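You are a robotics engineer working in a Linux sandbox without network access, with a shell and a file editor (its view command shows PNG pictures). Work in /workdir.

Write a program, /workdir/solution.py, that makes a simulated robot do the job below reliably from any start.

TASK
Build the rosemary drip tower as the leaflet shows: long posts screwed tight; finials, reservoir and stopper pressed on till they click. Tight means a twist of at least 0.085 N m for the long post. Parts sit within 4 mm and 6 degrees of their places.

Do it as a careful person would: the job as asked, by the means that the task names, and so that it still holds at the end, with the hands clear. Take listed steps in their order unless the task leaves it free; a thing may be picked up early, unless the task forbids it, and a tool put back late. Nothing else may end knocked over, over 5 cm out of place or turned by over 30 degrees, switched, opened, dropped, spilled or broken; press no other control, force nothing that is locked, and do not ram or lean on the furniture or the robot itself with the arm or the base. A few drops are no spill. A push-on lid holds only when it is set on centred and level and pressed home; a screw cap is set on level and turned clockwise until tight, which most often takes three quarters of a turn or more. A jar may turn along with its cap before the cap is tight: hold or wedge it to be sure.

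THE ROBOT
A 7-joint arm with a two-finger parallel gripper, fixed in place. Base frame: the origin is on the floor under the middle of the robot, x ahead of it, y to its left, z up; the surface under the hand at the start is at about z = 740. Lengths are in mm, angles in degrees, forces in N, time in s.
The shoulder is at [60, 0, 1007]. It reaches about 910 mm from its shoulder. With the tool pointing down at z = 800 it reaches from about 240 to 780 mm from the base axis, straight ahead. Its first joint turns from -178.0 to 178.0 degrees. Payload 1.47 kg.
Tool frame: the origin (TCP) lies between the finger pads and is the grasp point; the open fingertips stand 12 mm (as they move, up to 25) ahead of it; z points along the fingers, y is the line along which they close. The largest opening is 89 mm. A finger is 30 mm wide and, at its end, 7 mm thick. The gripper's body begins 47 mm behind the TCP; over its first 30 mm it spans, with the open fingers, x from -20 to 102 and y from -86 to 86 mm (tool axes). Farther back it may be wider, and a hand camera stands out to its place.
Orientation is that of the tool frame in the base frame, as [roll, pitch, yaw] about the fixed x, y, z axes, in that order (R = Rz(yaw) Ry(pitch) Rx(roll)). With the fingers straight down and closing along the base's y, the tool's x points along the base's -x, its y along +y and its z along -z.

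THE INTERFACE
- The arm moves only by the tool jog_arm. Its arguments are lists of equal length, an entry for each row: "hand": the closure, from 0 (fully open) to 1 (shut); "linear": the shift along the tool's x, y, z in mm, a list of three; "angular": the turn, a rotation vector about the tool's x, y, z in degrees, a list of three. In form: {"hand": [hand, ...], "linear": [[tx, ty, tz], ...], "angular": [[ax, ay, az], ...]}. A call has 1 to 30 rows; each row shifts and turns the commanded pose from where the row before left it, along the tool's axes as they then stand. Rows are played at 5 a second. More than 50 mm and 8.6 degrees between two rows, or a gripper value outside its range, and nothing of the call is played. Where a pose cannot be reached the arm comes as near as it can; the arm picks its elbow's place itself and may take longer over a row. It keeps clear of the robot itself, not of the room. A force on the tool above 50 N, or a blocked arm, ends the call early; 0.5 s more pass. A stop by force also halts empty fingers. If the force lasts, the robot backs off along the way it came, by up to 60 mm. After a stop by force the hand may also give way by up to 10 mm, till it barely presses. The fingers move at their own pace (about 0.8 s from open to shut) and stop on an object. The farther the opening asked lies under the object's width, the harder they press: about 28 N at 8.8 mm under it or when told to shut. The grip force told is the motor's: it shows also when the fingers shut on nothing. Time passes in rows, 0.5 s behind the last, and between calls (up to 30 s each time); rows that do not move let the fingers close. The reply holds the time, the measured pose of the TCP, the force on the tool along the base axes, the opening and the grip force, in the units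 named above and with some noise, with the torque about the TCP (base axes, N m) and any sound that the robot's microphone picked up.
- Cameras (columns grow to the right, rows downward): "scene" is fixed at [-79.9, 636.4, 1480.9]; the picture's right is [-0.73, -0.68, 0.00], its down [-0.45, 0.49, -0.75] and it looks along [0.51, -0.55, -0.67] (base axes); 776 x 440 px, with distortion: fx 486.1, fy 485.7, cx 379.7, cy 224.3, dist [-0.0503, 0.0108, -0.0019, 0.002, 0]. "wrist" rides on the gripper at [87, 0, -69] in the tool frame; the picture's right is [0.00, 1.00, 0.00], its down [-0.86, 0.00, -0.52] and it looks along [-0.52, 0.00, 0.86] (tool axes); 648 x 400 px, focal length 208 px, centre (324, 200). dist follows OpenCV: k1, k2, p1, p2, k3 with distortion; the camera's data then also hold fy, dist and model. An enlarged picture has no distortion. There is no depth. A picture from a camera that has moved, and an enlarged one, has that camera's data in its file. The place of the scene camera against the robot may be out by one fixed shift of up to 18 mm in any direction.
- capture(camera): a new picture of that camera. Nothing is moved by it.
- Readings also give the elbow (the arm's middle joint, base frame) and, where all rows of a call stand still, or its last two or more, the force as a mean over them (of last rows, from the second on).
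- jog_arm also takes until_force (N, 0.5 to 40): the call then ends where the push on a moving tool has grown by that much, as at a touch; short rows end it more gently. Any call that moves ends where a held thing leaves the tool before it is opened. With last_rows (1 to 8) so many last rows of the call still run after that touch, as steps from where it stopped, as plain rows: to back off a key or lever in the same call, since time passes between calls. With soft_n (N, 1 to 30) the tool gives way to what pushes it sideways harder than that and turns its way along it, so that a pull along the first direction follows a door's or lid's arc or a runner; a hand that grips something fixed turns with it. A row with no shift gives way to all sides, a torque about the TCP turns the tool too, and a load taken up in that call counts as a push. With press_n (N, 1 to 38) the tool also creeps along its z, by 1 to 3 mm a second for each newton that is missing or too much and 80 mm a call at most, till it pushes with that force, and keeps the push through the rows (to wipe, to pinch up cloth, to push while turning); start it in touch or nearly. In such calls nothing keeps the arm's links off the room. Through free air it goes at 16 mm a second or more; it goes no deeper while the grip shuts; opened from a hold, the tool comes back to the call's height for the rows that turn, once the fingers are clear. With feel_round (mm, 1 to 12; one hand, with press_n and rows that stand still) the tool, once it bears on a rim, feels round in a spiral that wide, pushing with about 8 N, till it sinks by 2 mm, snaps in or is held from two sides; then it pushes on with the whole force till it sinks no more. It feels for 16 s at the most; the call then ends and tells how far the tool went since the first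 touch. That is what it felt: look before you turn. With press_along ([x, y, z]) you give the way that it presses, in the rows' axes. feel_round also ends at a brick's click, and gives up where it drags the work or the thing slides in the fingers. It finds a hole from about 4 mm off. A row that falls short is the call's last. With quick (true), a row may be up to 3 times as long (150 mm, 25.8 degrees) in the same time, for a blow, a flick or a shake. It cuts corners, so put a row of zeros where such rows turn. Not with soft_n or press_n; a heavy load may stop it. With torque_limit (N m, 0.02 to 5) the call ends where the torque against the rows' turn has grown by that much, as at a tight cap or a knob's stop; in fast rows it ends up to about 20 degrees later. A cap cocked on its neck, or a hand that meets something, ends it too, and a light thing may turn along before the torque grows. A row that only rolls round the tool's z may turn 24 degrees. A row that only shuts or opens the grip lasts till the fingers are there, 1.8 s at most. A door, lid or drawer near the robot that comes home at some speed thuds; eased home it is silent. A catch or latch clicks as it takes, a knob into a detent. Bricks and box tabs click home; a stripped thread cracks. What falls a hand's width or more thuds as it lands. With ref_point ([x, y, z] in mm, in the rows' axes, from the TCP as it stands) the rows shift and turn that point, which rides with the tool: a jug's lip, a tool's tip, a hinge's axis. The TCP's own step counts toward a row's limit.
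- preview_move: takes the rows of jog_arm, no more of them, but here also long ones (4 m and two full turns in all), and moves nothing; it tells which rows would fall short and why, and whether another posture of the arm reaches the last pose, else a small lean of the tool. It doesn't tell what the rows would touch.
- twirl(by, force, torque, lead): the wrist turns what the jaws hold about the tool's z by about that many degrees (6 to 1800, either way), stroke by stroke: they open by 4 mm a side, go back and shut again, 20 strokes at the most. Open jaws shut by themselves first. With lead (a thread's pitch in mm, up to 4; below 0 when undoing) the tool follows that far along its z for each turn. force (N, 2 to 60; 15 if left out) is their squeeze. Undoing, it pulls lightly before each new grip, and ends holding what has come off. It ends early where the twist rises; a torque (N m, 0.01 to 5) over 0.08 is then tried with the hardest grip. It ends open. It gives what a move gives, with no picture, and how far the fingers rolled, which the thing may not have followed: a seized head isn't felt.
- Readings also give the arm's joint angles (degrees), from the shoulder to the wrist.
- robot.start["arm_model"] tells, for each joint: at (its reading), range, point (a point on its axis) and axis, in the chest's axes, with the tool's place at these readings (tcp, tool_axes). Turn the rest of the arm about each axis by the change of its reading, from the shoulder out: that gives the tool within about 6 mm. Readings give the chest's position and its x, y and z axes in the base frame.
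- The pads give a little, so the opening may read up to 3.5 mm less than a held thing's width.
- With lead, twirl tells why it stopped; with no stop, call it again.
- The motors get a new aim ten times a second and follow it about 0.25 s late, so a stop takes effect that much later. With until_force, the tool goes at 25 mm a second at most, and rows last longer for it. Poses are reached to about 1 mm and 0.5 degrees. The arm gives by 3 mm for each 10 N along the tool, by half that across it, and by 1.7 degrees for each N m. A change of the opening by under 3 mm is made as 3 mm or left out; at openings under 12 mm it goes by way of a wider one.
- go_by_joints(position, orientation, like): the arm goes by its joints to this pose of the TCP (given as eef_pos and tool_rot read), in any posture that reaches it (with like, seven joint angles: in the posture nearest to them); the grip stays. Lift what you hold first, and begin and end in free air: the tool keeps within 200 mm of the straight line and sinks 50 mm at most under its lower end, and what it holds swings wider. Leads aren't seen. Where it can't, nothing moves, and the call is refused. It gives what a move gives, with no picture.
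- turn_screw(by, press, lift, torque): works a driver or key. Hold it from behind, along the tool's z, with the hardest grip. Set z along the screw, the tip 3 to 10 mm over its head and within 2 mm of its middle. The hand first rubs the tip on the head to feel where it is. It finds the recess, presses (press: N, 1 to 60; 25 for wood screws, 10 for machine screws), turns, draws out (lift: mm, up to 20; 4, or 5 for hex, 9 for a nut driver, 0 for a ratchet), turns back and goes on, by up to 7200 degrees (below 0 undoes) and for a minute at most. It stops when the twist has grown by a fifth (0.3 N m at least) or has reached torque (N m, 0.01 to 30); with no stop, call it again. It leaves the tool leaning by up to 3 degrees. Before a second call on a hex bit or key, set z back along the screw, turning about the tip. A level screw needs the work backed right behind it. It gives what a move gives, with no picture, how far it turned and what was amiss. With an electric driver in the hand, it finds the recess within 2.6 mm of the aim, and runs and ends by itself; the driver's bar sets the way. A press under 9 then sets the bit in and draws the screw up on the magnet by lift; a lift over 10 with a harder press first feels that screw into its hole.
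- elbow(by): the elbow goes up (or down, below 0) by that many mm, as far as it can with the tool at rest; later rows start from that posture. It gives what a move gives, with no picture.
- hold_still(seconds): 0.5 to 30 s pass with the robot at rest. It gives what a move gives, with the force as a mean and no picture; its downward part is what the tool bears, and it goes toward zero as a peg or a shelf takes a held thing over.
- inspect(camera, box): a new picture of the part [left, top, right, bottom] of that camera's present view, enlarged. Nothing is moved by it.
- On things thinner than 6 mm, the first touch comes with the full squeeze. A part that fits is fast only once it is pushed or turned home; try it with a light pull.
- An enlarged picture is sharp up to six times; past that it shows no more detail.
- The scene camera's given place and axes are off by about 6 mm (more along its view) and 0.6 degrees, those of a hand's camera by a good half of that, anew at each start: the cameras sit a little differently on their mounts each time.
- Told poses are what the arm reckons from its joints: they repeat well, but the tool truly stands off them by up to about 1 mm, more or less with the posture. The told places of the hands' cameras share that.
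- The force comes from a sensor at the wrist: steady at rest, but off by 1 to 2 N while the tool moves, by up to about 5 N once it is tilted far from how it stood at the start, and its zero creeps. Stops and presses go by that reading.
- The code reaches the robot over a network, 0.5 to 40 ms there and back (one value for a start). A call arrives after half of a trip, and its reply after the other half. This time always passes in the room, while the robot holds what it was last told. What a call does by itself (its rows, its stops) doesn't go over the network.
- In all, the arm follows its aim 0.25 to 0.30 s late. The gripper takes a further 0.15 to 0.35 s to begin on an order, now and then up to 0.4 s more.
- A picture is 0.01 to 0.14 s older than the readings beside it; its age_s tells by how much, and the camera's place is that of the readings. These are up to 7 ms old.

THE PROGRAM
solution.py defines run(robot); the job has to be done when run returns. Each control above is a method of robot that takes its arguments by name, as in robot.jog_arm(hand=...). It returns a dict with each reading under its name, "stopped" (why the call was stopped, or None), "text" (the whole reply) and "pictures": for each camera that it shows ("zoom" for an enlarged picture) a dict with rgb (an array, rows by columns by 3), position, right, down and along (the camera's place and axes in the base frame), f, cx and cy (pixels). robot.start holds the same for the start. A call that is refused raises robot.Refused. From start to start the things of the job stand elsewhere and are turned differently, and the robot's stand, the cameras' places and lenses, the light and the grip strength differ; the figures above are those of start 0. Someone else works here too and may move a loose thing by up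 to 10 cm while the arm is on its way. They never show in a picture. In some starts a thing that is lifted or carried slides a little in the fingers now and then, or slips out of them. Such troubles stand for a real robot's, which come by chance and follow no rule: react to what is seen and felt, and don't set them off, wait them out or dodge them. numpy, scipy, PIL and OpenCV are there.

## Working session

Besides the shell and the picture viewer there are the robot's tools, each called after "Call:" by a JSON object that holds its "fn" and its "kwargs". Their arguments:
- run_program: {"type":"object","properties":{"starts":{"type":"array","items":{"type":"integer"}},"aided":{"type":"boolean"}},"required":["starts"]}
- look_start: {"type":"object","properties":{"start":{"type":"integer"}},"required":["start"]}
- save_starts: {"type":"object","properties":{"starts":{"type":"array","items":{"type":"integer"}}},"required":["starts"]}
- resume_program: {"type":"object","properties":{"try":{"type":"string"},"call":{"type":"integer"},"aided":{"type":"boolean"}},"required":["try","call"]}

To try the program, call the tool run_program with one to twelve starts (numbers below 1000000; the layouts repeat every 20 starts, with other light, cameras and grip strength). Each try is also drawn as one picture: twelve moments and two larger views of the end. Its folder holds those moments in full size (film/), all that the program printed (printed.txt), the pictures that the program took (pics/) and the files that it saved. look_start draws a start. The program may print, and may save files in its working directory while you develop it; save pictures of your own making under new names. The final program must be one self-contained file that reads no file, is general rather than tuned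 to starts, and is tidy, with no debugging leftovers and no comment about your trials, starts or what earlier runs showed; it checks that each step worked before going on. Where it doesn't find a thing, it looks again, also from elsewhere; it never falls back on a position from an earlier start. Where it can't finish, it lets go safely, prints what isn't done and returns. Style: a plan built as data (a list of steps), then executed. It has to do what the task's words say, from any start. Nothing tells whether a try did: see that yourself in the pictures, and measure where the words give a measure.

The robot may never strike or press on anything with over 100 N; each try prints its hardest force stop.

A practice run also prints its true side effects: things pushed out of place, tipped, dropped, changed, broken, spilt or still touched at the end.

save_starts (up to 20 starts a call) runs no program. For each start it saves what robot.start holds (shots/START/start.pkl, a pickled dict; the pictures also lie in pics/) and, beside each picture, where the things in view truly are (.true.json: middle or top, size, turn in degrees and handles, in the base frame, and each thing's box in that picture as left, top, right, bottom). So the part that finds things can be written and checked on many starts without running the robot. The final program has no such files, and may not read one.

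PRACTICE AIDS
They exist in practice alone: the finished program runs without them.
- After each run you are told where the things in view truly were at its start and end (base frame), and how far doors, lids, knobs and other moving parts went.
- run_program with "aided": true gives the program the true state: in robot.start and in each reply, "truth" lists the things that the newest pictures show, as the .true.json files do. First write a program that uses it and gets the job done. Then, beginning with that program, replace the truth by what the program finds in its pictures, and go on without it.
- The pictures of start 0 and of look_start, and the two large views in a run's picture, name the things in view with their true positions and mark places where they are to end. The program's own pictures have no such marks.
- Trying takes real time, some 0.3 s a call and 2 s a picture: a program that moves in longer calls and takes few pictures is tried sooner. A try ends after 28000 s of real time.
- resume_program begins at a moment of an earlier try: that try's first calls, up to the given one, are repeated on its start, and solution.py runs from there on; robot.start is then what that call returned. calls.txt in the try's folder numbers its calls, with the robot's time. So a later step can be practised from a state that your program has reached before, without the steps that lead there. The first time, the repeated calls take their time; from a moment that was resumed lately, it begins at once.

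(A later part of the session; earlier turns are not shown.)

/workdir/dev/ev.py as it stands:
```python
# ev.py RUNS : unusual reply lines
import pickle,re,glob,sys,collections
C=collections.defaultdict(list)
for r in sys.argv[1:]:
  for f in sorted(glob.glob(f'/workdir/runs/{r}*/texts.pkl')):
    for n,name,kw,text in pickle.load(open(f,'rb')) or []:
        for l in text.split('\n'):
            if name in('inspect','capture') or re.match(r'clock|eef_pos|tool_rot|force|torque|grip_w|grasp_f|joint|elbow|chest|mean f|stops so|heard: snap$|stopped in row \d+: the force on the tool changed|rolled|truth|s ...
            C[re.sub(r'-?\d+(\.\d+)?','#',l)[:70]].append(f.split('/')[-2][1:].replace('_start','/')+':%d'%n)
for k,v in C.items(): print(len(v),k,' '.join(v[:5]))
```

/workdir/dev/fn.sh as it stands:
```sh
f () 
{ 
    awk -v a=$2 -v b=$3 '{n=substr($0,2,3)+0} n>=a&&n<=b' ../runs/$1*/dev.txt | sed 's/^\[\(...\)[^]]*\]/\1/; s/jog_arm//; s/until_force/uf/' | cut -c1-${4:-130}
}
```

Call:
{"fn": "run_program", "kwargs": {"starts": [1,11,12,16,18,22,23,24,25,26,27,28], "aided": true}}

```text
start 1: the program ran to its end; ended at 1280 s after 711 calls; force stops 0; side effects: none; picture: runs/027_start1/film.png
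truly, at the start (base frame, mm): tower base middle [447.0, 407.0, 757.0], turned -33.0 degrees; short post middle [278.0, 596.0, 791.0], turned -16.0 degrees; short post middle [331.0, 582.0, 791.0], turned -16.0 degrees; short post middle [384.0, 567.0, 791.0], turned -16.0 degrees; ring shelf middle [583.0, 264.0, 745.0], turned -36.0 degrees; ring shelf middle [847.0, 222.0, 745.0], turned -127.0 degrees; drip dish middle [182.0, 461.0, 747.0], turned -46.0 degrees; small carafe middle [290.0, 471.0, 773.0], turned -5.0 degrees; infusion cup middle [314.0, 260.0, 770.0], turned 136.0 degrees; steel filter middle [283.0, 341.0, 766.0], turned -134.0 degrees; rosemary pod middle [580.0, 3.0, 769.0], turned -144.0 degrees; spreader lid middle [697.0, 162.0, 748.0], turned 80.0 degrees; long post middle [292.0, 648.0, 810.0], turned -16.0 degrees; finial middle [631.0, 385.0, 751.0], turned -73.0 degrees; long post middle [345.0, 634.0, 810.0], turned -16.0 degrees; finial middle [253.0, 418.0, 751.0], turned 49.0 degrees
truly, at the end (base frame, mm): tower base middle [448.0, 407.0, 757.0], turned -33.0 degrees; short post middle [478.0, 453.0, 923.0], turned -21.0 degrees; short post middle [395.0, 410.0, 923.0], turned -19.0 degrees; ring shelf middle [449.0, 407.0, 873.0], turned -33.0 degrees; ring shelf middle [450.0, 407.0, 953.0], turned -153.0 degrees; drip dish middle [449.0, 408.0, 766.0], turned 56.0 degrees; small carafe middle [449.0, 409.0, 796.0], turned -14.0 degrees; infusion cup middle [450.0, 408.0, 874.0], turned 133.0 degrees; steel filter middle [451.0, 408.0, 888.0], turned -152.0 degrees; drip valve middle [450.0, 408.0, 968.0], turned -159.0 degrees; long post middle [478.0, 452.0, 828.0], turned -11.0 degrees; finial middle [473.0, 359.0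, 969.0], turned -62.0 degrees; long post middle [395.0, 410.0, 828.0], turned 0.0 degrees; finial middle [395.0, 410.0, 969.0], turned 30.0 degrees; long post middle [473.0, 359.0, 828.0], turned -31.0 degrees; finial middle [478.0, 453.0, 969.0], turned -154.0 degrees
420 finial 1: the finial slipped from the fingers
558 drip valve: the drip valve isn't where it was
580 drip valve: the drip valve slipped from the fingers

start 11: the program ran to its end; ended at 1214 s after 606 calls; force stops 0; side effects: none; picture: runs/027_start11/film.png
truly, at the start (base frame, mm): tower base middle [353.0, 393.0, 757.0], turned -46.0 degrees; short post middle [201.0, 670.0, 791.0], turned -44.0 degrees; short post middle [241.0, 631.0, 791.0], turned -44.0 degrees; short post middle [280.0, 593.0, 791.0], turned -44.0 degrees; ring shelf middle [545.0, 320.0, 745.0], turned -53.0 degrees; ring shelf middle [654.0, 202.0, 745.0], turned -45.0 degrees; drip dish middle [111.0, 776.0, 747.0], turned -103.0 degrees; small carafe middle [61.0, 692.0, 773.0], turned -119.0 degrees; infusion cup middle [102.0, 461.0, 770.0], turned 148.0 degrees; steel filter middle [234.0, 293.0, 766.0], turned 149.0 degrees; rosemary pod middle [207.0, 485.0, 769.0], turned 129.0 degrees; spreader lid middle [396.0, 151.0, 748.0], turned 161.0 degrees; drip valve middle [560.0, 90.0, 761.0], turned -25.0 degrees; long post middle [239.0, 709.0, 810.0], turned -44.0 degrees; finial middle [77.0, 597.0, 751.0], turned -29.0 degrees; long post middle [278.0, 670.0, 810.0], turned -44.0 degrees
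truly, at the end (base frame, mm): tower base middle [353.0, 394.0, 757.0], turned -46.0 degrees; short post middle [301.0, 409.0, 923.0], turned -119.0 degrees; ring shelf middle [352.0, 395.0, 873.0], turned -46.0 degrees; ring shelf middle [352.0, 394.0, 953.0], turned -46.0 degrees; drip dish middle [352.0, 395.0, 766.0], turned 167.0 degrees; small carafe middle [353.0, 396.0, 796.0], turned 135.0 degrees; infusion cup middle [353.0, 396.0, 874.0], turned 117.0 degrees; steel filter middle [352.0, 396.0, 888.0], turned 119.0 degrees; drip valve middle [351.0, 394.0, 968.0], turned 18.0 degrees; long post middle [366.0, 342.0, 828.0], turned -66.0 degrees; finial middle [366.0, 342.0, 969.0], turned -59.0 degrees; long post middle [301.0, 409.0, 827.0], turned -58.0 degrees; finial middle [300.0, 409.0, 969.0], turned 76.0 degrees; long post middle [391.0, 432.0, 828.0], turned -50.0 degrees; finial middle [391.0, 432.0, 969.0], turned -124.0 degrees; amber reservoir middle [351.0, 394.0, 1016.0], turned -32.0 degrees
496 reservoir: there is no clear way for the arm
498 reservoir: there is no clear way for the arm
500 reservoir: there is no clear way for the arm
502 reservoir: there is no clear way for the arm
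504 reservoir: there is no clear way for the arm
506 reservoir: there is no clear way for the arm

start 12: the program ran to its end; ended at 1397 s after 750 calls; force stops 0; side effects: none; picture: runs/027_start12/film.png
truly, at the start (base frame, mm): tower base middle [341.0, 510.0, 757.0], turned 144.0 degrees; short post middle [164.0, 692.0, 791.0], turned -38.0 degrees; short post middle [207.0, 658.0, 791.0], turned -38.0 degrees; short post middle [251.0, 625.0, 791.0], turned -38.0 degrees; ring shelf middle [499.0, 318.0, 745.0], turned -125.0 degrees; ring shelf middle [711.0, 150.0, 745.0], turned -156.0 degrees; drip dish middle [-21.0, 683.0, 747.0], turned -18.0 degrees; small carafe middle [137.0, 609.0, 773.0], turned 84.0 degrees; infusion cup middle [20.0, 554.0, 770.0], turned 124.0 degrees; steel filter middle [194.0, 431.0, 766.0], turned -129.0 degrees; rosemary pod middle [441.0, 79.0, 769.0], turned -3.0 degrees; spreader lid middle [299.0, 285.0, 748.0], turned -3.0 degrees; drip valve middle [585.0, 220.0, 761.0], turned -38.0 degrees; long post middle [197.0, 734.0, 810.0], turned -38.0 degrees; finial middle [122.0, 766.0, 751.0], turned -116.0 degrees; long post middle [240.0, 701.0, 810.0], turned -38.0 degrees
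truly, at the end (base frame, mm): tower base middle [339.0, 510.0, 757.0], turned 144.0 degrees; short post middle [308.0, 465.0, 923.0], turned -75.0 degrees; short post middle [317.0, 559.0, 923.0], turned -45.0 degrees; ring shelf middle [339.0, 509.0, 873.0], turned -96.0 degrees; ring shelf middle [339.0, 510.0, 953.0], turned -96.0 degrees; drip dish middle [339.0, 510.0, 766.0], turned 81.0 degrees; small carafe middle [337.0, 511.0, 796.0], turned 109.0 degrees; infusion cup middle [338.0, 509.0, 874.0], turned 178.0 degrees; steel filter middle [338.0, 509.0, 888.0], turned -75.0 degrees; drip valve middle [338.0, 510.0, 968.0], turned 58.0 degrees; finial middle [393.0, 504.0, 969.0], turned -150.0 degrees; long post middle [308.0, 466.0, 828.0], turned -68.0 degrees; finial middle [308.0, 465.0, 969.0], turned -5.0 degrees; long post middle [317.0, 559.0, 827.0], turned -62.0 degrees; finial middle [317.0, 559.0, 969.0], turned -176.0 degrees; amber reservoir middle [338.0, 510.0, 1016.0], turned 158.0 degrees
311 infusion cup: the infusion cup doesn't go in
695 stopper: the stopper isn't where it was

start 16: the program ran to its end; ended at 789 s after 247 calls; force stops 5, the hardest at 105 N; side effects: none; picture: runs/027_start16/film.png
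truly, at the start (base frame, mm): tower base middle [470.0, 498.0, 757.0], turned 134.0 degrees; short post middle [252.0, 667.0, 791.0], turned -27.0 degrees; short post middle [301.0, 642.0, 791.0], turned -27.0 degrees; short post middle [351.0, 617.0, 791.0], turned -27.0 degrees; ring shelf middle [657.0, 286.0, 745.0], turned -171.0 degrees; ring shelf middle [902.0, 172.0, 745.0], turned 110.0 degrees; drip dish middle [154.0, 614.0, 747.0], turned -71.0 degrees; small carafe middle [261.0, 534.0, 773.0], turned -83.0 degrees; infusion cup middle [168.0, 492.0, 770.0], turned 125.0 degrees; steel filter middle [45.0, 640.0, 766.0], turned -157.0 degrees; rosemary pod middle [574.0, 131.0, 769.0], turned -133.0 degrees; spreader lid middle [496.0, 180.0, 748.0], turned 36.0 degrees; drip valve middle [656.0, 72.0, 761.0], turned -55.0 degrees; long post middle [277.0, 715.0, 810.0], turned -27.0 degrees; finial middle [304.0, 326.0, 751.0], turned -19.0 degrees; long post middle [326.0, 690.0, 810.0], turned -27.0 degrees
truly, at the end (base frame, mm): tower base middle [460.0, 466.0, 757.0], turned -139.0 degrees; short post middle [252.0, 667.0, 791.0], turned -27.0 degrees; short post middle [301.0, 642.0, 791.0], turned -27.0 degrees; short post middle [351.0, 617.0, 791.0], turned -27.0 degrees; ring shelf middle [657.0, 286.0, 745.0], turned -171.0 degrees; ring shelf middle [902.0, 172.0, 745.0], turned 110.0 degrees; drip dish middle [460.0, 466.0, 766.0], turned -76.0 degrees; small carafe middle [261.0, 534.0, 773.0], turned -83.0 degrees; infusion cup middle [168.0, 492.0, 770.0], turned 125.0 degrees; steel filter middle [45.0, 640.0, 766.0], turned -157.0 degrees; rosemary pod middle [574.0, 131.0, 769.0], turned -133.0 degrees; spreader lid middle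 [496.0, 180.0, 748.0], turned 36.0 degrees; drip valve middle [656.0, 72.0, 761.0], turned -55.0 degrees; long post middle [477.0, 517.0, 828.0], turned 38.0 degrees; finial middle [304.0, 326.0, 751.0], turned -19.0 degrees; long post middle [495.0, 425.0, 828.0], turned 24.0 degrees
152 drip dish: the drip dish slipped from the fingers
185 drip dish: the drip dish doesn't show on its seat
227 drip dish: the arm was stopped: the force on the tool passed its limit at 78 N (the readings are from after the stop); the commanded pose is now the measured one
230 drip dish: the arm was stopped: the force on the tool passed its limit at 84 N (the readings are from after the stop); the commanded pose is now the measured one
233 drip dish: the arm was stopped: the force on the tool passed its limit at 105 N (the readings are from after the stop); the commanded pose is now the measured one
236 drip dish: the arm was stopped: the force on the tool passed its limit at 89 N (the readings are from after the stop); the commanded pose is now the measured one
241 drip dish: the arm was stopped: stopped in row 1: the force on the tool passed its limit at 54 N (the readings are from after the stop); the commanded pose is now the measured one
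243 FAILED the drip dish can't be taken where it lies

start 18: the program ran to its end; ended at 1137 s after 568 calls; force stops 0; side effects: none; picture: runs/027_start18/film.png
truly, at the start (base frame, mm): tower base middle [313.0, 267.0, 757.0], turned -38.0 degrees; short post middle [223.0, 599.0, 791.0], turned -44.0 degrees; short post middle [262.0, 560.0, 791.0], turned -44.0 degrees; short post middle [301.0, 522.0, 791.0], turned -44.0 degrees; ring shelf middle [648.0, 291.0, 745.0], turned 53.0 degrees; ring shelf middle [793.0, 30.0, 745.0], turned 158.0 degrees; drip dish middle [164.0, 545.0, 747.0], turned 129.0 degrees; small carafe middle [27.0, 570.0, 773.0], turned 58.0 degrees; infusion cup middle [279.0, 432.0, 770.0], turned 139.0 degrees; steel filter middle [461.0, 312.0, 766.0], turned -45.0 degrees; rosemary pod middle [467.0, 98.0, 769.0], turned 53.0 degrees; spreader lid middle [398.0, 381.0, 748.0], turned 111.0 degrees; drip valve middle [435.0, 172.0, 761.0], turned -25.0 degrees; long post middle [260.0, 638.0, 810.0], turned -44.0 degrees; finial middle [436.0, 518.0, 751.0], turned 70.0 degrees; long post middle [300.0, 599.0, 810.0], turned -44.0 degrees
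truly, at the end (base frame, mm): tower base middle [314.0, 267.0, 757.0], turned -39.0 degrees; short post middle [261.0, 275.0, 923.0], turned -68.0 degrees; short post middle [348.0, 310.0, 923.0], turned -69.0 degrees; ring shelf middle [315.0, 267.0, 873.0], turned 81.0 degrees; ring shelf middle [316.0, 268.0, 953.0], turned -39.0 degrees; drip dish middle [315.0, 266.0, 766.0], turned -134.0 degrees; small carafe middle [316.0, 266.0, 796.0], turned 48.0 degrees; infusion cup middle [316.0, 268.0, 874.0], turned 129.0 degrees; steel filter middle [317.0, 268.0, 888.0], turned -39.0 degrees; drip valve middle [316.0, 268.0, 968.0], turned -4.0 degrees; long post middle [334.0, 217.0, 828.0], turned -73.0 degrees; finial middle [261.0, 275.0, 969.0], turned 77.0 degrees; long post middle [261.0, 275.0, 828.0], turned -59.0 degrees; finial middle [335.0, 217.0, 969.0], turned -129.0 degrees; long post middle [348.0, 309.0, 828.0], turned -59.0 degrees; finial middle [349.0, 310.0, 969.0], turned -31.0 degrees
121 carafe: the carafe isn't where it was

start 22: the program ran to its end; ended at 1086 s after 566 calls; force stops 0; side effects: none; picture: runs/027_start22/film.png
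truly, at the start (base frame, mm): tower base middle [376.0, 432.0, 757.0], turned 131.0 degrees; short post middle [176.0, 637.0, 791.0], turned -35.0 degrees; short post middle [222.0, 606.0, 791.0], turned -35.0 degrees; short post middle [267.0, 575.0, 791.0], turned -35.0 degrees; ring shelf middle [511.0, 303.0, 745.0], turned -42.0 degrees; ring shelf middle [724.0, 248.0, 745.0], turned -142.0 degrees; drip dish middle [-50.0, 642.0, 747.0], turned 106.0 degrees; small carafe middle [231.0, 255.0, 773.0], turned -47.0 degrees; infusion cup middle [47.0, 573.0, 770.0], turned -170.0 degrees; steel filter middle [141.0, 497.0, 766.0], turned -100.0 degrees; rosemary pod middle [245.0, 348.0, 769.0], turned -163.0 degrees; spreader lid middle [294.0, 300.0, 748.0], turned 60.0 degrees; drip valve middle [460.0, 95.0, 761.0], turned -146.0 degrees; long post middle [207.0, 682.0, 810.0], turned -35.0 degrees; finial middle [133.0, 391.0, 751.0], turned 170.0 degrees; long post middle [252.0, 650.0, 810.0], turned -35.0 degrees
truly, at the end (base frame, mm): tower base middle [374.0, 432.0, 757.0], turned 131.0 degrees; short post middle [333.0, 396.0, 923.0], turned -71.0 degrees; short post middle [364.0, 485.0, 923.0], turned -55.0 degrees; ring shelf middle [374.0, 432.0, 873.0], turned 10.0 degrees; ring shelf middle [374.0, 431.0, 953.0], turned -109.0 degrees; drip dish middle [374.0, 431.0, 766.0], turned 176.0 degrees; small carafe middle [374.0, 432.0, 796.0], turned -126.0 degrees; infusion cup middle [373.0, 431.0, 874.0], turned 156.0 degrees; steel filter middle [373.0, 431.0, 888.0], turned -120.0 degrees; spreader lid middle [372.0, 430.0, 923.0], turned 100.0 degrees; drip valve middle [373.0, 431.0, 968.0], turned -105.0 degrees; finial middle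 [364.0, 485.0, 969.0], turned 151.0 degrees; long post middle [333.0, 397.0, 827.0], turned -69.0 degrees; finial middle [333.0, 396.0, 969.0], turned 87.0 degrees; long post middle [365.0, 485.0, 828.0], turned -62.0 degrees; finial middle [425.0, 414.0, 969.0], turned -122.0 degrees
525 stopper: the stopper isn't where it was

start 23: the program ran to its end; ended at 1119 s after 584 calls; force stops 0; side effects: none; picture: runs/027_start23/film.png
truly, at the start (base frame, mm): tower base middle [300.0, 301.0, 757.0], turned 146.0 degrees; short post middle [188.0, 580.0, 791.0], turned -46.0 degrees; short post middle [226.0, 540.0, 791.0], turned -46.0 degrees; short post middle [263.0, 501.0, 791.0], turned -46.0 degrees; ring shelf middle [589.0, 274.0, 745.0], turned -53.0 degrees; ring shelf middle [783.0, 232.0, 745.0], turned 47.0 degrees; drip dish middle [24.0, 481.0, 747.0], turned -52.0 degrees; small carafe middle [153.0, 463.0, 773.0], turned 71.0 degrees; infusion cup middle [90.0, 399.0, 770.0], turned -47.0 degrees; steel filter middle [76.0, 635.0, 766.0], turned -88.0 degrees; rosemary pod middle [460.0, 350.0, 769.0], turned 76.0 degrees; spreader lid middle [572.0, 98.0, 748.0], turned -61.0 degrees; drip valve middle [472.0, 183.0, 761.0], turned -88.0 degrees; long post middle [227.0, 618.0, 810.0], turned -46.0 degrees; finial middle [373.0, 488.0, 751.0], turned 86.0 degrees; long post middle [265.0, 578.0, 810.0], turned -46.0 degrees
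truly, at the end (base frame, mm): tower base middle [299.0, 300.0, 757.0], turned 146.0 degrees; short post middle [353.0, 297.0, 923.0], turned -89.0 degrees; short post middle [269.0, 256.0, 923.0], turned -68.0 degrees; ring shelf middle [298.0, 301.0, 873.0], turned 26.0 degrees; ring shelf middle [299.0, 302.0, 953.0], turned 26.0 degrees; drip dish middle [299.0, 302.0, 766.0], turned -116.0 degrees; small carafe middle [299.0, 303.0, 796.0], turned 112.0 degrees; infusion cup middle [298.0, 301.0, 874.0], turned -81.0 degrees; steel filter middle [297.0, 301.0, 888.0], turned -110.0 degrees; drip valve middle [299.0, 302.0, 968.0], turned -62.0 degrees; long post middle [353.0, 296.0, 827.0], turned -81.0 degrees; finial middle [269.0, 256.0, 969.0], turned 67.0 degrees; long post middle [269.0, 256.0, 828.0], turned -57.0 degrees; finial middle [353.0, 297.0, 969.0], turned 107.0 degrees; finial middle [275.0, 350.0, 969.0], turned -170.0 degrees; amber reservoir middle [299.0, 302.0, 1016.0], turned -59.0 degrees
459 reservoir: the reservoir slipped from the fingers
498 reservoir: the reservoir slipped from the fingers

start 24: the program ran to its end; ended at 1205 s after 653 calls; force stops 0; side effects: none; picture: runs/027_start24/film.png
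truly, at the start (base frame, mm): tower base middle [516.0, -17.0, 757.0], turned -85.0 degrees; short post middle [452.0, 254.0, 791.0], turned -75.0 degrees; short post middle [466.0, 201.0, 791.0], turned -75.0 degrees; short post middle [479.0, 148.0, 791.0], turned -75.0 degrees; ring shelf middle [546.0, -231.0, 745.0], turned 105.0 degrees; ring shelf middle [598.0, -423.0, 745.0], turned -76.0 degrees; drip dish middle [363.0, 111.0, 747.0], turned 178.0 degrees; small carafe middle [257.0, 112.0, 773.0], turned 120.0 degrees; infusion cup middle [305.0, 212.0, 770.0], turned 149.0 degrees; steel filter middle [478.0, 367.0, 766.0], turned -33.0 degrees; rosemary pod middle [312.0, -301.0, 769.0], turned 127.0 degrees; spreader lid middle [391.0, -502.0, 748.0], turned 88.0 degrees; drip valve middle [413.0, -361.0, 761.0], turned 168.0 degrees; long post middle [504.0, 268.0, 810.0], turned -75.0 degrees; finial middle [546.0, 389.0, 751.0], turned 147.0 degrees; long post middle [518.0, 214.0, 810.0], turned -75.0 degrees
truly, at the end (base frame, mm): tower base middle [515.0, -16.0, 757.0], turned -84.0 degrees; short post middle [492.0, -64.0, 923.0], turned -145.0 degrees; ring shelf middle [515.0, -15.0, 873.0], turned 156.0 degrees; ring shelf middle [515.0, -15.0, 953.0], turned -84.0 degrees; drip dish middle [514.0, -15.0, 766.0], turned 64.0 degrees; small carafe middle [515.0, -14.0, 796.0], turned 96.0 degrees; infusion cup middle [515.0, -14.0, 874.0], turned 91.0 degrees; drip valve middle [515.0, -14.0, 968.0], turned -156.0 degrees; finial middle [569.0, -10.0, 969.0], turned 95.0 degrees; long post middle [492.0, -65.0, 828.0], turned -125.0 degrees; finial middle [483.0, 28.0, 969.0], turned -107.0 degrees; long post middle [483.0, 28.0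, 828.0], turned -112.0 degrees; finial middle [492.0, -64.0, 969.0], turned 101.0 degrees; amber reservoir middle [515.0, -14.0, 1016.0], turned 107.0 degrees; stopper middle [515.0, -14.0, 1056.0], turned -61.0 degrees; leaflet middle [767.0, -59.0, 873.0], turned -83.0 degrees
544 reservoir: the reservoir isn't where it was

start 25: the program ran to its end; ended at 1160 s after 593 calls; force stops 0; side effects: none; picture: runs/027_start25/film.png
truly, at the start (base frame, mm): tower base middle [467.0, 145.0, 757.0], turned -124.0 degrees; short post middle [524.0, 415.0, 791.0], turned -85.0 degrees; short post middle [528.0, 360.0, 791.0], turned -85.0 degrees; short post middle [532.0, 305.0, 791.0], turned -85.0 degrees; ring shelf middle [481.0, -148.0, 745.0], turned -96.0 degrees; ring shelf middle [583.0, -356.0, 745.0], turned 142.0 degrees; drip dish middle [499.0, 588.0, 747.0], turned -134.0 degrees; small carafe middle [426.0, 389.0, 773.0], turned -65.0 degrees; infusion cup middle [379.0, 601.0, 770.0], turned 73.0 degrees; steel filter middle [292.0, 267.0, 766.0], turned -32.0 degrees; rosemary pod middle [308.0, 70.0, 769.0], turned -3.0 degrees; spreader lid middle [436.0, -330.0, 748.0], turned -143.0 degrees; drip valve middle [327.0, -229.0, 761.0], turned -106.0 degrees; long post middle [577.0, 419.0, 810.0], turned -85.0 degrees; finial middle [343.0, 378.0, 751.0], turned 57.0 degrees; long post middle [582.0, 364.0, 810.0], turned -85.0 degrees
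truly, at the end (base frame, mm): tower base middle [465.0, 145.0, 757.0], turned -124.0 degrees; short post middle [417.0, 122.0, 923.0], turned -105.0 degrees; short post middle [469.0, 199.0, 923.0], turned -60.0 degrees; ring shelf middle [465.0, 146.0, 873.0], turned -4.0 degrees; ring shelf middle [466.0, 146.0, 953.0], turned -124.0 degrees; drip dish middle [466.0, 145.0, 766.0], turned -63.0 degrees; small carafe middle [467.0, 145.0, 796.0], turned -144.0 degrees; infusion cup middle [465.0, 146.0, 874.0], turned 37.0 degrees; steel filter middle [466.0, 147.0, 888.0], turned -50.0 degrees; drip valve middle [465.0, 147.0, 968.0], turned -35.0 degrees; finial middle [469.0, 199.0, 969.0], turned 38.0 degrees; long post middle [417.0, 122.0, 828.0], turned -114.0 degrees; finial middle [510.0, 115.0, 969.0], turned 139.0 degrees; long post middle [469.0, 199.0, 828.0], turned -100.0 degrees; finial middle [417.0, 122.0, 969.0], turned 81.0 degrees; amber reservoir middle [465.0, 147.0, 1016.0], turned -20.0 degrees

start 26: the program ran to its end; ended at 1205 s after 598 calls; force stops 0; side effects: none; picture: runs/027_start26/film.png
truly, at the start (base frame, mm): tower base middle [423.0, 427.0, 757.0], turned 41.0 degrees; short post middle [158.0, 667.0, 791.0], turned -28.0 degrees; short post middle [206.0, 641.0, 791.0], turned -28.0 degrees; short post middle [255.0, 615.0, 791.0], turned -28.0 degrees; ring shelf middle [584.0, 306.0, 745.0], turned -62.0 degrees; ring shelf middle [801.0, 180.0, 745.0], turned 58.0 degrees; drip dish middle [275.0, 516.0, 747.0], turned 23.0 degrees; small carafe middle [58.0, 481.0, 773.0], turned 55.0 degrees; infusion cup middle [148.0, 546.0, 770.0], turned 106.0 degrees; steel filter middle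 [227.0, 364.0, 766.0], turned 158.0 degrees; rosemary pod middle [598.0, 92.0, 769.0], turned -68.0 degrees; spreader lid middle [421.0, 87.0, 748.0], turned 84.0 degrees; drip valve middle [340.0, 295.0, 761.0], turned 2.0 degrees; long post middle [183.0, 715.0, 810.0], turned -28.0 degrees; finial middle [170.0, 447.0, 751.0], turned 74.0 degrees; long post middle [232.0, 689.0, 810.0], turned -28.0 degrees
truly, at the end (base frame, mm): tower base middle [422.0, 424.0, 757.0], turned 40.0 degrees; short post middle [404.0, 374.0, 923.0], turned -77.0 degrees; short post middle [388.0, 466.0, 923.0], turned -92.0 degrees; ring shelf middle [423.0, 425.0, 873.0], turned -80.0 degrees; ring shelf middle [423.0, 425.0, 953.0], turned 160.0 degrees; drip dish middle [422.0, 424.0, 766.0], turned 94.0 degrees; small carafe middle [422.0, 424.0, 796.0], turned -30.0 degrees; infusion cup middle [423.0, 424.0, 874.0], turned 87.0 degrees; steel filter middle [424.0, 424.0, 888.0], turned 155.0 degrees; drip valve middle [424.0, 424.0, 968.0], turned 43.0 degrees; finial middle [476.0, 434.0, 969.0], turned 54.0 degrees; long post middle [404.0, 374.0, 828.0], turned -67.0 degrees; finial middle [388.0, 466.0, 969.0], turned 24.0 degrees; long post middle [388.0, 466.0, 828.0], turned 6.0 degrees; finial middle [404.0, 374.0, 969.0], turned 152.0 degrees; amber reservoir middle [424.0, 424.0, 1016.0], turned -137.0 degrees
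326 upper shelf: the ring shelf slipped from the fingers
542 stopper: the stopper isn't where it was

start 27: the program ran to its end; ended at 1454 s after 829 calls; force stops 0; side effects: none; picture: runs/027_start27/film.png
truly, at the start (base frame, mm): tower base middle [495.0, 387.0, 757.0], turned -136.0 degrees; short post middle [239.0, 614.0, 791.0], turned -13.0 degrees; short post middle [293.0, 601.0, 791.0], turned -13.0 degrees; short post middle [346.0, 589.0, 791.0], turned -13.0 degrees; ring shelf middle [679.0, 267.0, 745.0], turned -49.0 degrees; ring shelf middle [837.0, 121.0, 745.0], turned -12.0 degrees; drip dish middle [108.0, 615.0, 747.0], turned 34.0 degrees; small carafe middle [243.0, 506.0, 773.0], turned -46.0 degrees; infusion cup middle [274.0, 414.0, 770.0], turned -54.0 degrees; steel filter middle [127.0, 490.0, 766.0], turned -130.0 degrees; rosemary pod middle [584.0, 195.0, 769.0], turned 149.0 degrees; spreader lid middle [517.0, 138.0, 748.0], turned 121.0 degrees; drip valve middle [358.0, 217.0, 761.0], turned 73.0 degrees; long post middle [251.0, 666.0, 810.0], turned -13.0 degrees; finial middle [163.0, 383.0, 751.0], turned -122.0 degrees; long post middle [305.0, 654.0, 810.0], turned -13.0 degrees
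truly, at the end (base frame, mm): tower base middle [495.0, 388.0, 757.0], turned -135.0 degrees; short post middle [509.0, 441.0, 923.0], turned 2.0 degrees; short post middle [442.0, 375.0, 923.0], turned -34.0 degrees; ring shelf middle [494.0, 389.0, 873.0], turned -16.0 degrees; ring shelf middle [495.0, 389.0, 953.0], turned -136.0 degrees; drip dish middle [494.0, 389.0, 766.0], turned -102.0 degrees; small carafe middle [495.0, 390.0, 796.0], turned -46.0 degrees; infusion cup middle [494.0, 389.0, 874.0], turned -70.0 degrees; steel filter middle [494.0, 390.0, 888.0], turned -161.0 degrees; drip valve middle [495.0, 390.0, 968.0], turned 114.0 degrees; long post middle [509.0, 440.0, 828.0], turned -3.0 degrees; finial middle [442.0, 375.0, 969.0], turned -137.0 degrees; long post middle [442.0, 374.0, 828.0], turned -4.0 degrees; finial middle [533.0, 350.0, 969.0], turned 7.0 degrees; finial middle [509.0, 441.0, 969.0], turned -91.0 degrees; amber reservoir middle [495.0, 390.0, 1016.0], turned 90.0 degrees
402 upper shelf: the ring shelf doesn't go in
535 upper shelf: the ring shelf doesn't go in
694 drip valve: the drip valve isn't where it was

start 28: the program ran to its end; ended at 1202 s after 643 calls; force stops 0; side effects: none; picture: runs/027_start28/film.png
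truly, at the start (base frame, mm): tower base middle [552.0, 376.0, 757.0], turned 134.0 degrees; short post middle [303.0, 610.0, 791.0], turned -42.0 degrees; short post middle [344.0, 573.0, 791.0], turned -42.0 degrees; short post middle [385.0, 536.0, 791.0], turned -42.0 degrees; ring shelf middle [692.0, 237.0, 745.0], turned -35.0 degrees; ring shelf middle [889.0, 166.0, 745.0], turned 95.0 degrees; drip dish middle [412.0, 772.0, 747.0], turned -95.0 degrees; small carafe middle [431.0, 452.0, 773.0], turned -167.0 degrees; infusion cup middle [329.0, 410.0, 770.0], turned -134.0 degrees; steel filter middle [207.0, 445.0, 766.0], turned 165.0 degrees; rosemary pod middle [406.0, 173.0, 769.0], turned -59.0 degrees; spreader lid middle [578.0, 26.0, 748.0], turned -102.0 degrees; drip valve middle [556.0, 120.0, 761.0], turned 145.0 degrees; long post middle [339.0, 650.0, 810.0], turned -42.0 degrees; finial middle [463.0, 267.0, 751.0], turned -66.0 degrees; long post middle [380.0, 613.0, 810.0], turned -42.0 degrees
truly, at the end (base frame, mm): tower base middle [552.0, 376.0, 757.0], turned 134.0 degrees; short post middle [514.0, 339.0, 923.0], turned -89.0 degrees; short post middle [540.0, 429.0, 923.0], turned -42.0 degrees; ring shelf middle [552.0, 377.0, 873.0], turned 14.0 degrees; ring shelf middle [553.0, 377.0, 953.0], turned 134.0 degrees; drip dish middle [552.0, 377.0, 766.0], turned 98.0 degrees; small carafe middle [551.0, 378.0, 796.0], turned -109.0 degrees; infusion cup middle [553.0, 377.0, 874.0], turned -150.0 degrees; steel filter middle [553.0, 378.0, 888.0], turned 133.0 degrees; spreader lid middle [553.0, 379.0, 923.0], turned -58.0 degrees; drip valve middle [553.0, 378.0, 968.0], turned 175.0 degrees; finial middle [514.0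, 339.0, 969.0], turned -37.0 degrees; long post middle [514.0, 339.0, 828.0], turned -83.0 degrees; finial middle [605.0, 362.0, 969.0], turned -78.0 degrees; long post middle [539.0, 429.0, 828.0], turned -82.0 degrees; finial middle [540.0, 429.0, 969.0], turned 62.0 degrees
354 upper shelf: the ring shelf isn't between the fingers
```

```bash
cd /workdir/dev; source fn.sh; python3 brief.py 027_start16 | cut -c1-1500; python3 ev.py 027 | cut -c1-200
```

```text
# 027_start16
45 prepared:
76 long post 1: c12.7/10 P.82 H.54 T.58 s3.6 T.58 locate_seated.55 locate_seated.70 !66 EXAMINE True 0.77 long post [458. 549. 832.] tilt 0 dir 0 ->  [458. 549. 832.] tilt 0 dir 0 TRUE off 133.1 tilt 0! P.74 tw1060 tw2* T.62 locate_seated.74 locate_seated.74
101 long post 2: c13.4/10 P.88 H.80 T.63 s4.7 T.69 locate_seated.85 locate_seated.85 P.53 tw1029* T.63 locate_seated.82 locate_seated.65
134 long post 3: c14.7/10 P.84 H.65 T.64 s4.3 T.59 locate_seated.66 locate_seated.68 !124 EXAMINE True 0.73 long post [523. 480. 832.] tilt 0 dir 0 ->  [523. 480. 832.] tilt 0 dir 0 TRUE off 2.0 tilt 0! P.68 tw1070 tw1* T.64 locate_seated.71 locate_seated.70
..  c3.8/5 P.89 H.19 !145 LOAD [ 1.2 -0.6  2.6  0.   0.9 -0.1]! T.57 H.23(1.8 -0.2 0.2|-1 -2 0) !148 LOAD [ 1.3 -0.6  2.6  0.   0.9 -0.1]! T.58 !152 drip dish: the drip dish slipped from the fingers! !162 EXAMINE True 0.94 drip dish [471. 496. 767.] tilt 0 dir 0 ->  [471. 497. 768.] tilt 0 dir 0 TRUE off 2.1 tilt 0! s46.7 T.07 locate_seated.10 locate_seated.22 !185 EXAMINE False 0.35 drip dish [471. 497. 813.] tilt 0 dir 0 ->  [471. 497. 813.] tilt 0 dir 0 TRUE off 60.7 tilt 0! !185 drip dish: the drip dish doesn't show on its seat! !193 SEARCH drip dish [471. 497. 813.] 3! !197 EXAMINE False 0.49 drip dish [435. 115. 769.] tilt 90 dir 15 ->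  [435. 115. 769.] tilt 90 dir 15 TRUE off 346.3 tilt 0! !201 EXAMINE False 0.44 drip dish [459.  75. 769.] tilt 90 dir 15 ->  [459.  75. 769.] tilt 90 dir 15 TRUE off 384.8 tilt 0! !205 EXAMINE False 0.47 drip dish [428. 129. 769.] tilt 90 dir 15 ->  [428. 129. 769.] tilt 90 dir 15 TRUE off 332.5 tilt 0! !209 EXAMINE False 0.49 drip dish [447. 117. 769.] tilt 90 dir 15 ->  [447. 117. 769.] tilt 90 dir 15 TRUE off 343.1 tilt 0! !213 EXAMINE False 0.50 drip dish [452.  98. 769.] tilt 90 dir 15 ->  [452.  98. 769.] tilt 90 dir 15 TRUE off 361.9 tilt 0! !217 EXAMINE False 0.51 drip dish [444. 104. 769.] tilt 90 dir 0 ->  [444. 104. 769.] tilt 90 dir 0 TRUE off 356.5 tilt 0! !223 EXAMINE True 0.76 drip dish [461. 459. 770.] tilt 167 dir -105 ->  [460. 460. 768.] tilt 0 dir 0 TRUE off 1.8 tilt 0! noplan c9.7/10 !227 drip dish: the arm was stopp
56 fingers rolled: # 27/1:62 27/1:89 27/1:90 27/1:117 27/11:64
56 strokes: # 27/1:62 27/1:89 27/1:90 27/1:117 27/11:64
3 stopped: the held thing left the tool; the commanded pose is now the m 27/1:420 27/1:580 27/26:326
1 heard: thud 27/1:580
3 stopped in row #: the held thing left the tool; the commanded pose is  27/16:152 27/23:459 27/23:498
1 stopped in row #: the arm was blocked (hand on something outside); the 27/16:177
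4 stopped: the force on the tool passed its limit at # N (the readings a 27/16:227 27/16:230 27/16:233 27/16:236
1 stopped in row #: the force on the tool passed its limit at # N (the r 27/16:241
```

```bash
cd /workdir/dev; source fn.sh; f 027_start16 140 247 150 | grep -v "  fit " | sed 's/  */ /g; s/stopped in row.*changed.*/STOP/' | head -150
```

```text
140 4 {'uf': 8} [154.6, 613.0, 769.8] F [-0.4, -0.4, 0.3] w 72.1 
141 1 [154.6, 613.1, 770.1] F [-0.1, -0.1, 0.1] w 58.1 
142 3 [154.4, 613.6, 804.3] F [-0.4, -0.1, -0.9] w 58.1 
143 go_by_joints 0 [154.1, 613.4, 895.1] F [-0.3, -0.4, -0.5] w 58.1 [80 38 2 75 -1 73 7]
144 go_by_joints 0 [470.2, 493.7, 944.9] F [-0.3, -0.2, -1.2] w 58.1 [48 38 1 66 4 78 64]
145 LOAD [ 1.2 -0.6 2.6 0. 0.9 -0.1]
147 go_by_joints 0 [469.3, 494.7, 946.7] F [0.0, -0.3, -1.2] w 58.1 [48 39 1 64 5 79 64]
148 LOAD [ 1.3 -0.6 2.6 0. 0.9 -0.1]
150 1 [469.5, 495.0, 944.5] F [0.0, -0.3, -0.9] w 58.1 
151 30 {'uf': 6.0} [469.5, 495.1, 799.6] F [-0.3, -0.6, -0.8] w 57.2 
152 14 {'uf': 6.0} [471.1, 496.1, 800.7] F [0.3, -0.1, 0.8] w 0.0 stopped in row 4: the held thing left the tool; the commanded pose is now t 
152 TROUBLE drip dish: the drip dish slipped from the fingers
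153 2 [471.1, 495.7, 799.9] F [-0.6, -0.1, 0.3] w 0.0 
154 10 {'uf': 25} [470.0, 495.3, 947.0] F [-0.2, -0.5, 0.3] w 0.0 
155 1 [470.0, 495.3, 946.7] F [-0.1, -0.5, 0.1] w 88.8 
156 go_by_joints 0 [501.7, 482.3, 916.5] F [-0.1, -0.5, 0.0] w 88.8 [ 47 40 1 69 -2 71 -107]
157 go_by_joints 0 [502.1, 481.6, 887.3] F [-0.3, -0.5, 0.0] w 88.8 [ 47 41 1 72 -2 67 -107]
159 go_by_joints 0 [501.9, 481.4, 957.6] F [0.1, -0.2, -0.1] w 88.8 [ 46 39 2 63 -2 77 -107]
160 go_by_joints 0 [467.6, 512.7, 958.0] F [-0.6, 0.0, 0.1] w 88.8 [ 51 33 -3 74 9 67 126]
161 go_by_joints 0 [467.1, 513.3, 891.0] F [0.3, -0.3, 0.6] w 88.8 [ 49 36 0 81 8 58 125]
162 EXAMINE True 0.94 drip dish [471. 496. 767.] tilt 0 dir 0 -> [471. 497. 768.] tilt 0 dir 0 TRUE off 2.1 tilt 0
163 go_by_joints 0 [481.3, 492.6, 845.4] F [1.2, -3.2, 22.8] w 88.3 [ 52 45 1 71 -10 67 -46]
164 1 [486.5, 494.3, 846.0] F [14.3, 6.0, 20.6] w 52.4 
165 1 [487.4, 495.1, 845.5] F [8.1, -1.9, 35.9] w 52.1 
166 2 {'uf': 6.0} [488.9, 495.5, 845.7] F [1.2, 0.4, 2.0] w 48.9 STOP
166 short 46.7
167 3 [488.8, 495.9, 845.6] F [1.1, -1.5, 5.6] w 48.9 
168 3 [489.2, 496.0, 845.5] F [1.7, -3.3, 10.6] w 48.3 
169 3 [489.1, 496.1, 845.3] F [-0.1, -5.3, 14.8] w 48.3 
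170 3 [489.1, 496.1, 845.3] F [-0.8, -6.3, 19.4] w 48.3 
171 3 [489.0, 496.2, 845.2] F [-0.1, -5.3, 23.5] w 48.3 
172 3 [489.1, 496.1, 845.2] F [1.0, -4.3, 26.2] w 48.3 
173 3 [489.1, 496.2, 845.1] F [0.8, -4.8, 30.7] w 48.3 
174 3 [489.1, 496.2, 845.1] F [-0.2, -6.9, 34.5] w 48.3 
175 3 [489.1, 496.0, 845.1] F [-0.1, -6.0, 37.4] w 48.3 
176 3 [489.1, 496.1, 845.1] F [0.0, -5.4, 41.7] w 48.3 
177 3 [489.2, 496.6, 845.3] F [-1.5, -2.8, 4.4] w 48.3 stopped in row 3: the arm was blocked (hand on something outside); the comm 
178 6 [476.3, 492.8, 847.0] F [8.3, 6.8, 1.7] w 50.5 
179 2 [477.3, 493.6, 846.2] F [-0.7, -3.6, 22.4] w 48.9 
181 1 [477.2, 493.5, 846.4] F [0.2, -0.4, 0.1] w 88.8 
182 go_by_joints 0 [482.9, 483.5, 936.1] F [0.0, -0.2, 0.1] w 88.8 [ 52 38 -1 68 -8 76 -76]
184 go_by_joints 0 [455.7, 504.4, 936.4] F [-0.3, -0.5, 0.2] w 88.8 [50 38 -1 68 10 76 76]
185 EXAMINE False 0.35 drip dish [471. 497. 813.] tilt 0 dir 0 -> [471. 497. 813.] tilt 0 dir 0 TRUE off 60.7 tilt 0
185 TROUBLE drip dish: the drip dish doesn't show on its seat
186 2 [455.6, 504.6, 936.4] F [0.2, -0.4, 0.1] w 88.8 
187 2 {'uf': 25} [456.1, 504.5, 955.8] F [-0.3, -0.1, 0.2] w 88.8 
188 go_by_joints 0 [429.8, 445.7, 1059.9] F [0.8, -0.3, 0.1] w 88.8 [47 8 3 97 -1 60 0]
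190 go_by_joints 0 [422.2, 519.8, 1063.5] F [-0.5, -0.4, 0.0] w 88.8 [ 57 35 3 53 -11 91 -96]
192 go_by_joints 0 [502.5, 452.4, 1062.3] F [-0.1, 0.0, 0.3] w 88.8 [43 35 -2 54 10 91 96]
193 SEARCH drip dish [471. 497. 813.] 3
194 go_by_joints 0 [438.1, 96.8, 891.5] F [-0.3, 0.2, 0.2] w 88.8 [ 20 -8 -2 139 -12 52 -71]
196 go_by_joints 0 [426.8, 130.0, 891.2] F [-0.4, -0.3, 0.2] w 88.8 [ 10 -8 5 139 12 52 71]
197 EXAMINE False 0.49 drip dish [435. 115. 769.] tilt 90 dir 15 -> [435. 115. 769.] tilt 90 dir 15 TRUE off 346.3 tilt 0
198 go_by_joints 0 [459.1, 58.4, 892.0] F [-0.3, -0.1, 0.1] w 88.8 [ 14 -5 -2 136 -12 52 -71]
200 go_by_joints 0 [452.4, 91.4, 892.1] F [-0.2, 0.0, -0.3] w 88.8 [ 7 -6 2 136 12 52 71]
201 EXAMINE False 0.44 drip dish [459. 75. 769.] tilt 90 dir 15 -> [459. 75. 769.] tilt 90 dir 15 TRUE off 384.8 tilt 0
202 go_by_joints 0 [431.1, 112.2, 892.0] F [-0.4, -0.5, -0.1] w 88.8 [ 19 -8 2 139 -11 52 -71]
204 go_by_joints 0 [419.2, 144.4, 892.0] F [0.0, -0.5, 0.5] w 88.8 [ 13 -9 4 139 12 52 70]
205 EXAMINE False 0.47 drip dish [428. 129. 769.] tilt 90 dir 15 -> [428. 129. 769.] tilt 90 dir 15 TRUE off 332.5 tilt 0
206 go_by_joints 0 [449.8, 100.3, 891.6] F [-0.6, -0.3, 0.2] w 88.8 [ 20 -6 -1 136 -11 52 -71]
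208 go_by_joints 0 [439.3, 132.9, 891.5] F [-0.2, -0.1, 0.2] w 88.8 [ 12 -6 4 137 12 51 71]
209 EXAMINE False 0.49 drip dish [447. 117. 769.] tilt 90 dir 15 -> [447. 117. 769.] tilt 90 dir 15 TRUE off 343.1 tilt 0
210 go_by_joints 0 [454.3, 80.4, 891.4] F [-0.7, 0.0, 0.1] w 88.8 [ 16 -6 -1 136 -11 52 -71]
212 go_by_joints 0 [445.1, 114.2, 891.2] F [-0.2, -0.4, -0.1] w 88.8 [ 9 -6 4 136 12 52 70]
213 EXAMINE False 0.50 drip dish [452. 98. 769.] tilt 90 dir 15 -> [452. 98. 769.] tilt 90 dir 15 TRUE off 361.9 tilt 0
214 go_by_joints 0 [446.7, 86.8, 891.7] F [-0.3, -0.3, 0.5] w 88.8 [ 16 -7 0 137 -11 52 -71]
216 go_by_joints 0 [437.0, 120.0, 892.1] F [-0.4, -0.6, 0.2] w 88.8 [ 8 -7 6 138 12 52 71]
217 EXAMINE False 0.51 drip dish [444. 104. 769.] tilt 90 dir 0 -> [444. 104. 769.] tilt 90 dir 0 TRUE off 356.5 tilt 0
218 go_by_joints 0 [469.0, 426.5, 889.2] F [-0.1, -0.5, 0.1] w 88.8 [ 47 28 -1 93 0 60 -57]
220 go_by_joints 0 [469.2, 426.4, 918.4] F [-0.1, -0.2, -0.1] w 88.8 [ 47 26 0 90 -1 64 -57]
221 go_by_joints 0 [446.0, 467.8, 918.7] F [-0.3, -0.3, 0.2] w 88.8 [48 30 -1 84 10 68 75]
222 go_by_joints 0 [445.6, 467.9, 892.6] F [-0.4, -0.5, 0.1] w 88.8 [48 32 -1 86 10 65 74]
223 EXAMINE True 0.76 drip dish [461. 459. 770.] tilt 167 dir -105 -> [460. 460. 768.] tilt 0 dir 0 TRUE off 1.8 tilt 0
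223 plan drip dish None
223 plan drip dish ('cost 9.7 lean 10', array([ 0. , -0.01, 30.6 ]), 'tilt 0->0')
224 1 [445.7, 467.6, 892.5] F [-0.6, -0.4, 0.0] w 71.6 
225 go_by_joints 0 [445.8, 467.6, 894.9] F [-0.5, -0.1, -0.1] w 71.6 [48 31 -1 86 10 65 74]
226 go_by_joints 0 [461.4, 458.4, 894.0] F [0.4, -3.0, 0.6] w 71.3 [ 44 34 3 81 8 70 -119]
227 go_by_joints 0 [465.8, 459.4, 867.1] F [-3.0, -8.9, 3.3] w 71.3 the force on the tool passed its limit at 78 N (the readings are from after [ 
227 TROUBLE drip dish: the arm was stopped: the force on the tool passed its limit at 78 N (the readings are from after the stop); the commanded pose 
228 2 [465.6, 459.3, 866.6] F [-3.4, -9.4, 3.2] w 73.2 
229 2 {'uf': 25} [464.6, 459.7, 882.1] F [-2.0, -6.4, -2.8] w 72.9 
229 plan drip dish None
229 plan drip dish ('cost 21.7 lean 10', array([ 0. , -0.01, 30.6 ]), 'tilt 0->0')
230 go_by_joints 0 [467.3, 459.4, 864.1] F [-3.7, -9.5, 0.5] w 78.3 the force on the tool passed its limit at 84 N (the readings are from after [ 
230 TROUBLE drip dish: the arm was stopped: the force on the tool passed its limit at 84 N (the readings are from after the stop); the commanded pose 
231 2 [468.6, 460.2, 866.3] F [-1.8, -8.4, 4.2] w 71.6 
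232 2 {'uf': 25} [467.1, 459.6, 880.7] F [-2.2, -6.2, -2.6] w 70.7 
232 plan drip dish None
232 plan drip dish ('cost 33.7 lean 10', array([ 0. , -0.01, 30.6 ]), 'tilt 0->0')
233 go_by_joints 0 [472.3, 465.6, 861.7] F [1.1, -3.1, 1.6] w 73.2 the force on the tool passed its limit at 105 N (the readings are from afte [ 
233 TROUBLE drip dish: the arm was stopped: the force on the tool passed its limit at 105 N (the readings are from after the stop); the commanded pose
234 2 [472.4, 465.7, 862.2] F [0.2, -2.7, 3.0] w 73.7 
235 2 {'uf': 25} [471.2, 462.7, 877.4] F [-0.2, -5.5, -2.6] w 71.6 
235 plan drip dish None
235 plan drip dish ('cost 45.7 lean 10', array([ 0. , -0.01, 30.6 ]), 'tilt 0->0')
236 go_by_joints 0 [472.9, 467.8, 862.7] F [-0.3, -2.7, 3.6] w 74.0 the force on the tool passed its limit at 89 N (the readings are from after [ 
236 TROUBLE drip dish: the arm was stopped: the force on the tool passed its limit at 89 N (the readings are from after the stop); the commanded pose 
237 2 [473.0, 467.7, 863.0] F [-0.1, -2.9, 3.6] w 73.7 
238 2 {'uf': 25} [473.1, 464.0, 876.9] F [1.0, -5.0, -2.4] w 71.6 
238 plan drip dish None
238 plan drip dish ('cost 57.7 lean 10', array([ 0. , -0.01, 30.6 ]), 'tilt 0->0')
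239 go_by_joints 0 [472.0, 465.3, 858.9] F [-0.6, -9.2, 39.2] w 78.0 [ 45 35 0 87 12 58 -123]
241 1 [472.8, 470.8, 853.7] F [-0.8, -2.4, 1.6] w 83.7 stopped in row 1: the force on the tool passed its limit at 54 N (the readi 
241 TROUBLE drip dish: the arm was stopped: stopped in row 1: the force on the tool passed its limit at 54 N (the readings are from after the stop); t
242 2 [473.9, 471.2, 858.6] F [0.8, -1.2, 6.3] w 74.8 
243 2 {'uf': 25} [473.3, 467.7, 871.3] F [0.2, -5.1, -0.9] w 72.1 
243 plan drip dish None
243 plan drip dish None
243 plan drip dish None
243 TROUBLE FAILED the drip dish can't be taken where it lies
244 2 [473.2, 467.3, 871.5] F [-0.1, -5.4, -1.0] w 72.1 
245 2 {'uf': 25} [473.6, 467.8, 889.8] F [1.9, -4.6, -2.1] w 71.6 
246 go_by_joints 0 [474.1, 467.6, 919.5] F [-0.4, -0.3, -0.2] w 72.1 [ 43 31 2 84 11 63 -122]
247 1 [474.0, 467.7, 919.5] F [-0.1, -0.4, -0.4] w 88.8 
```

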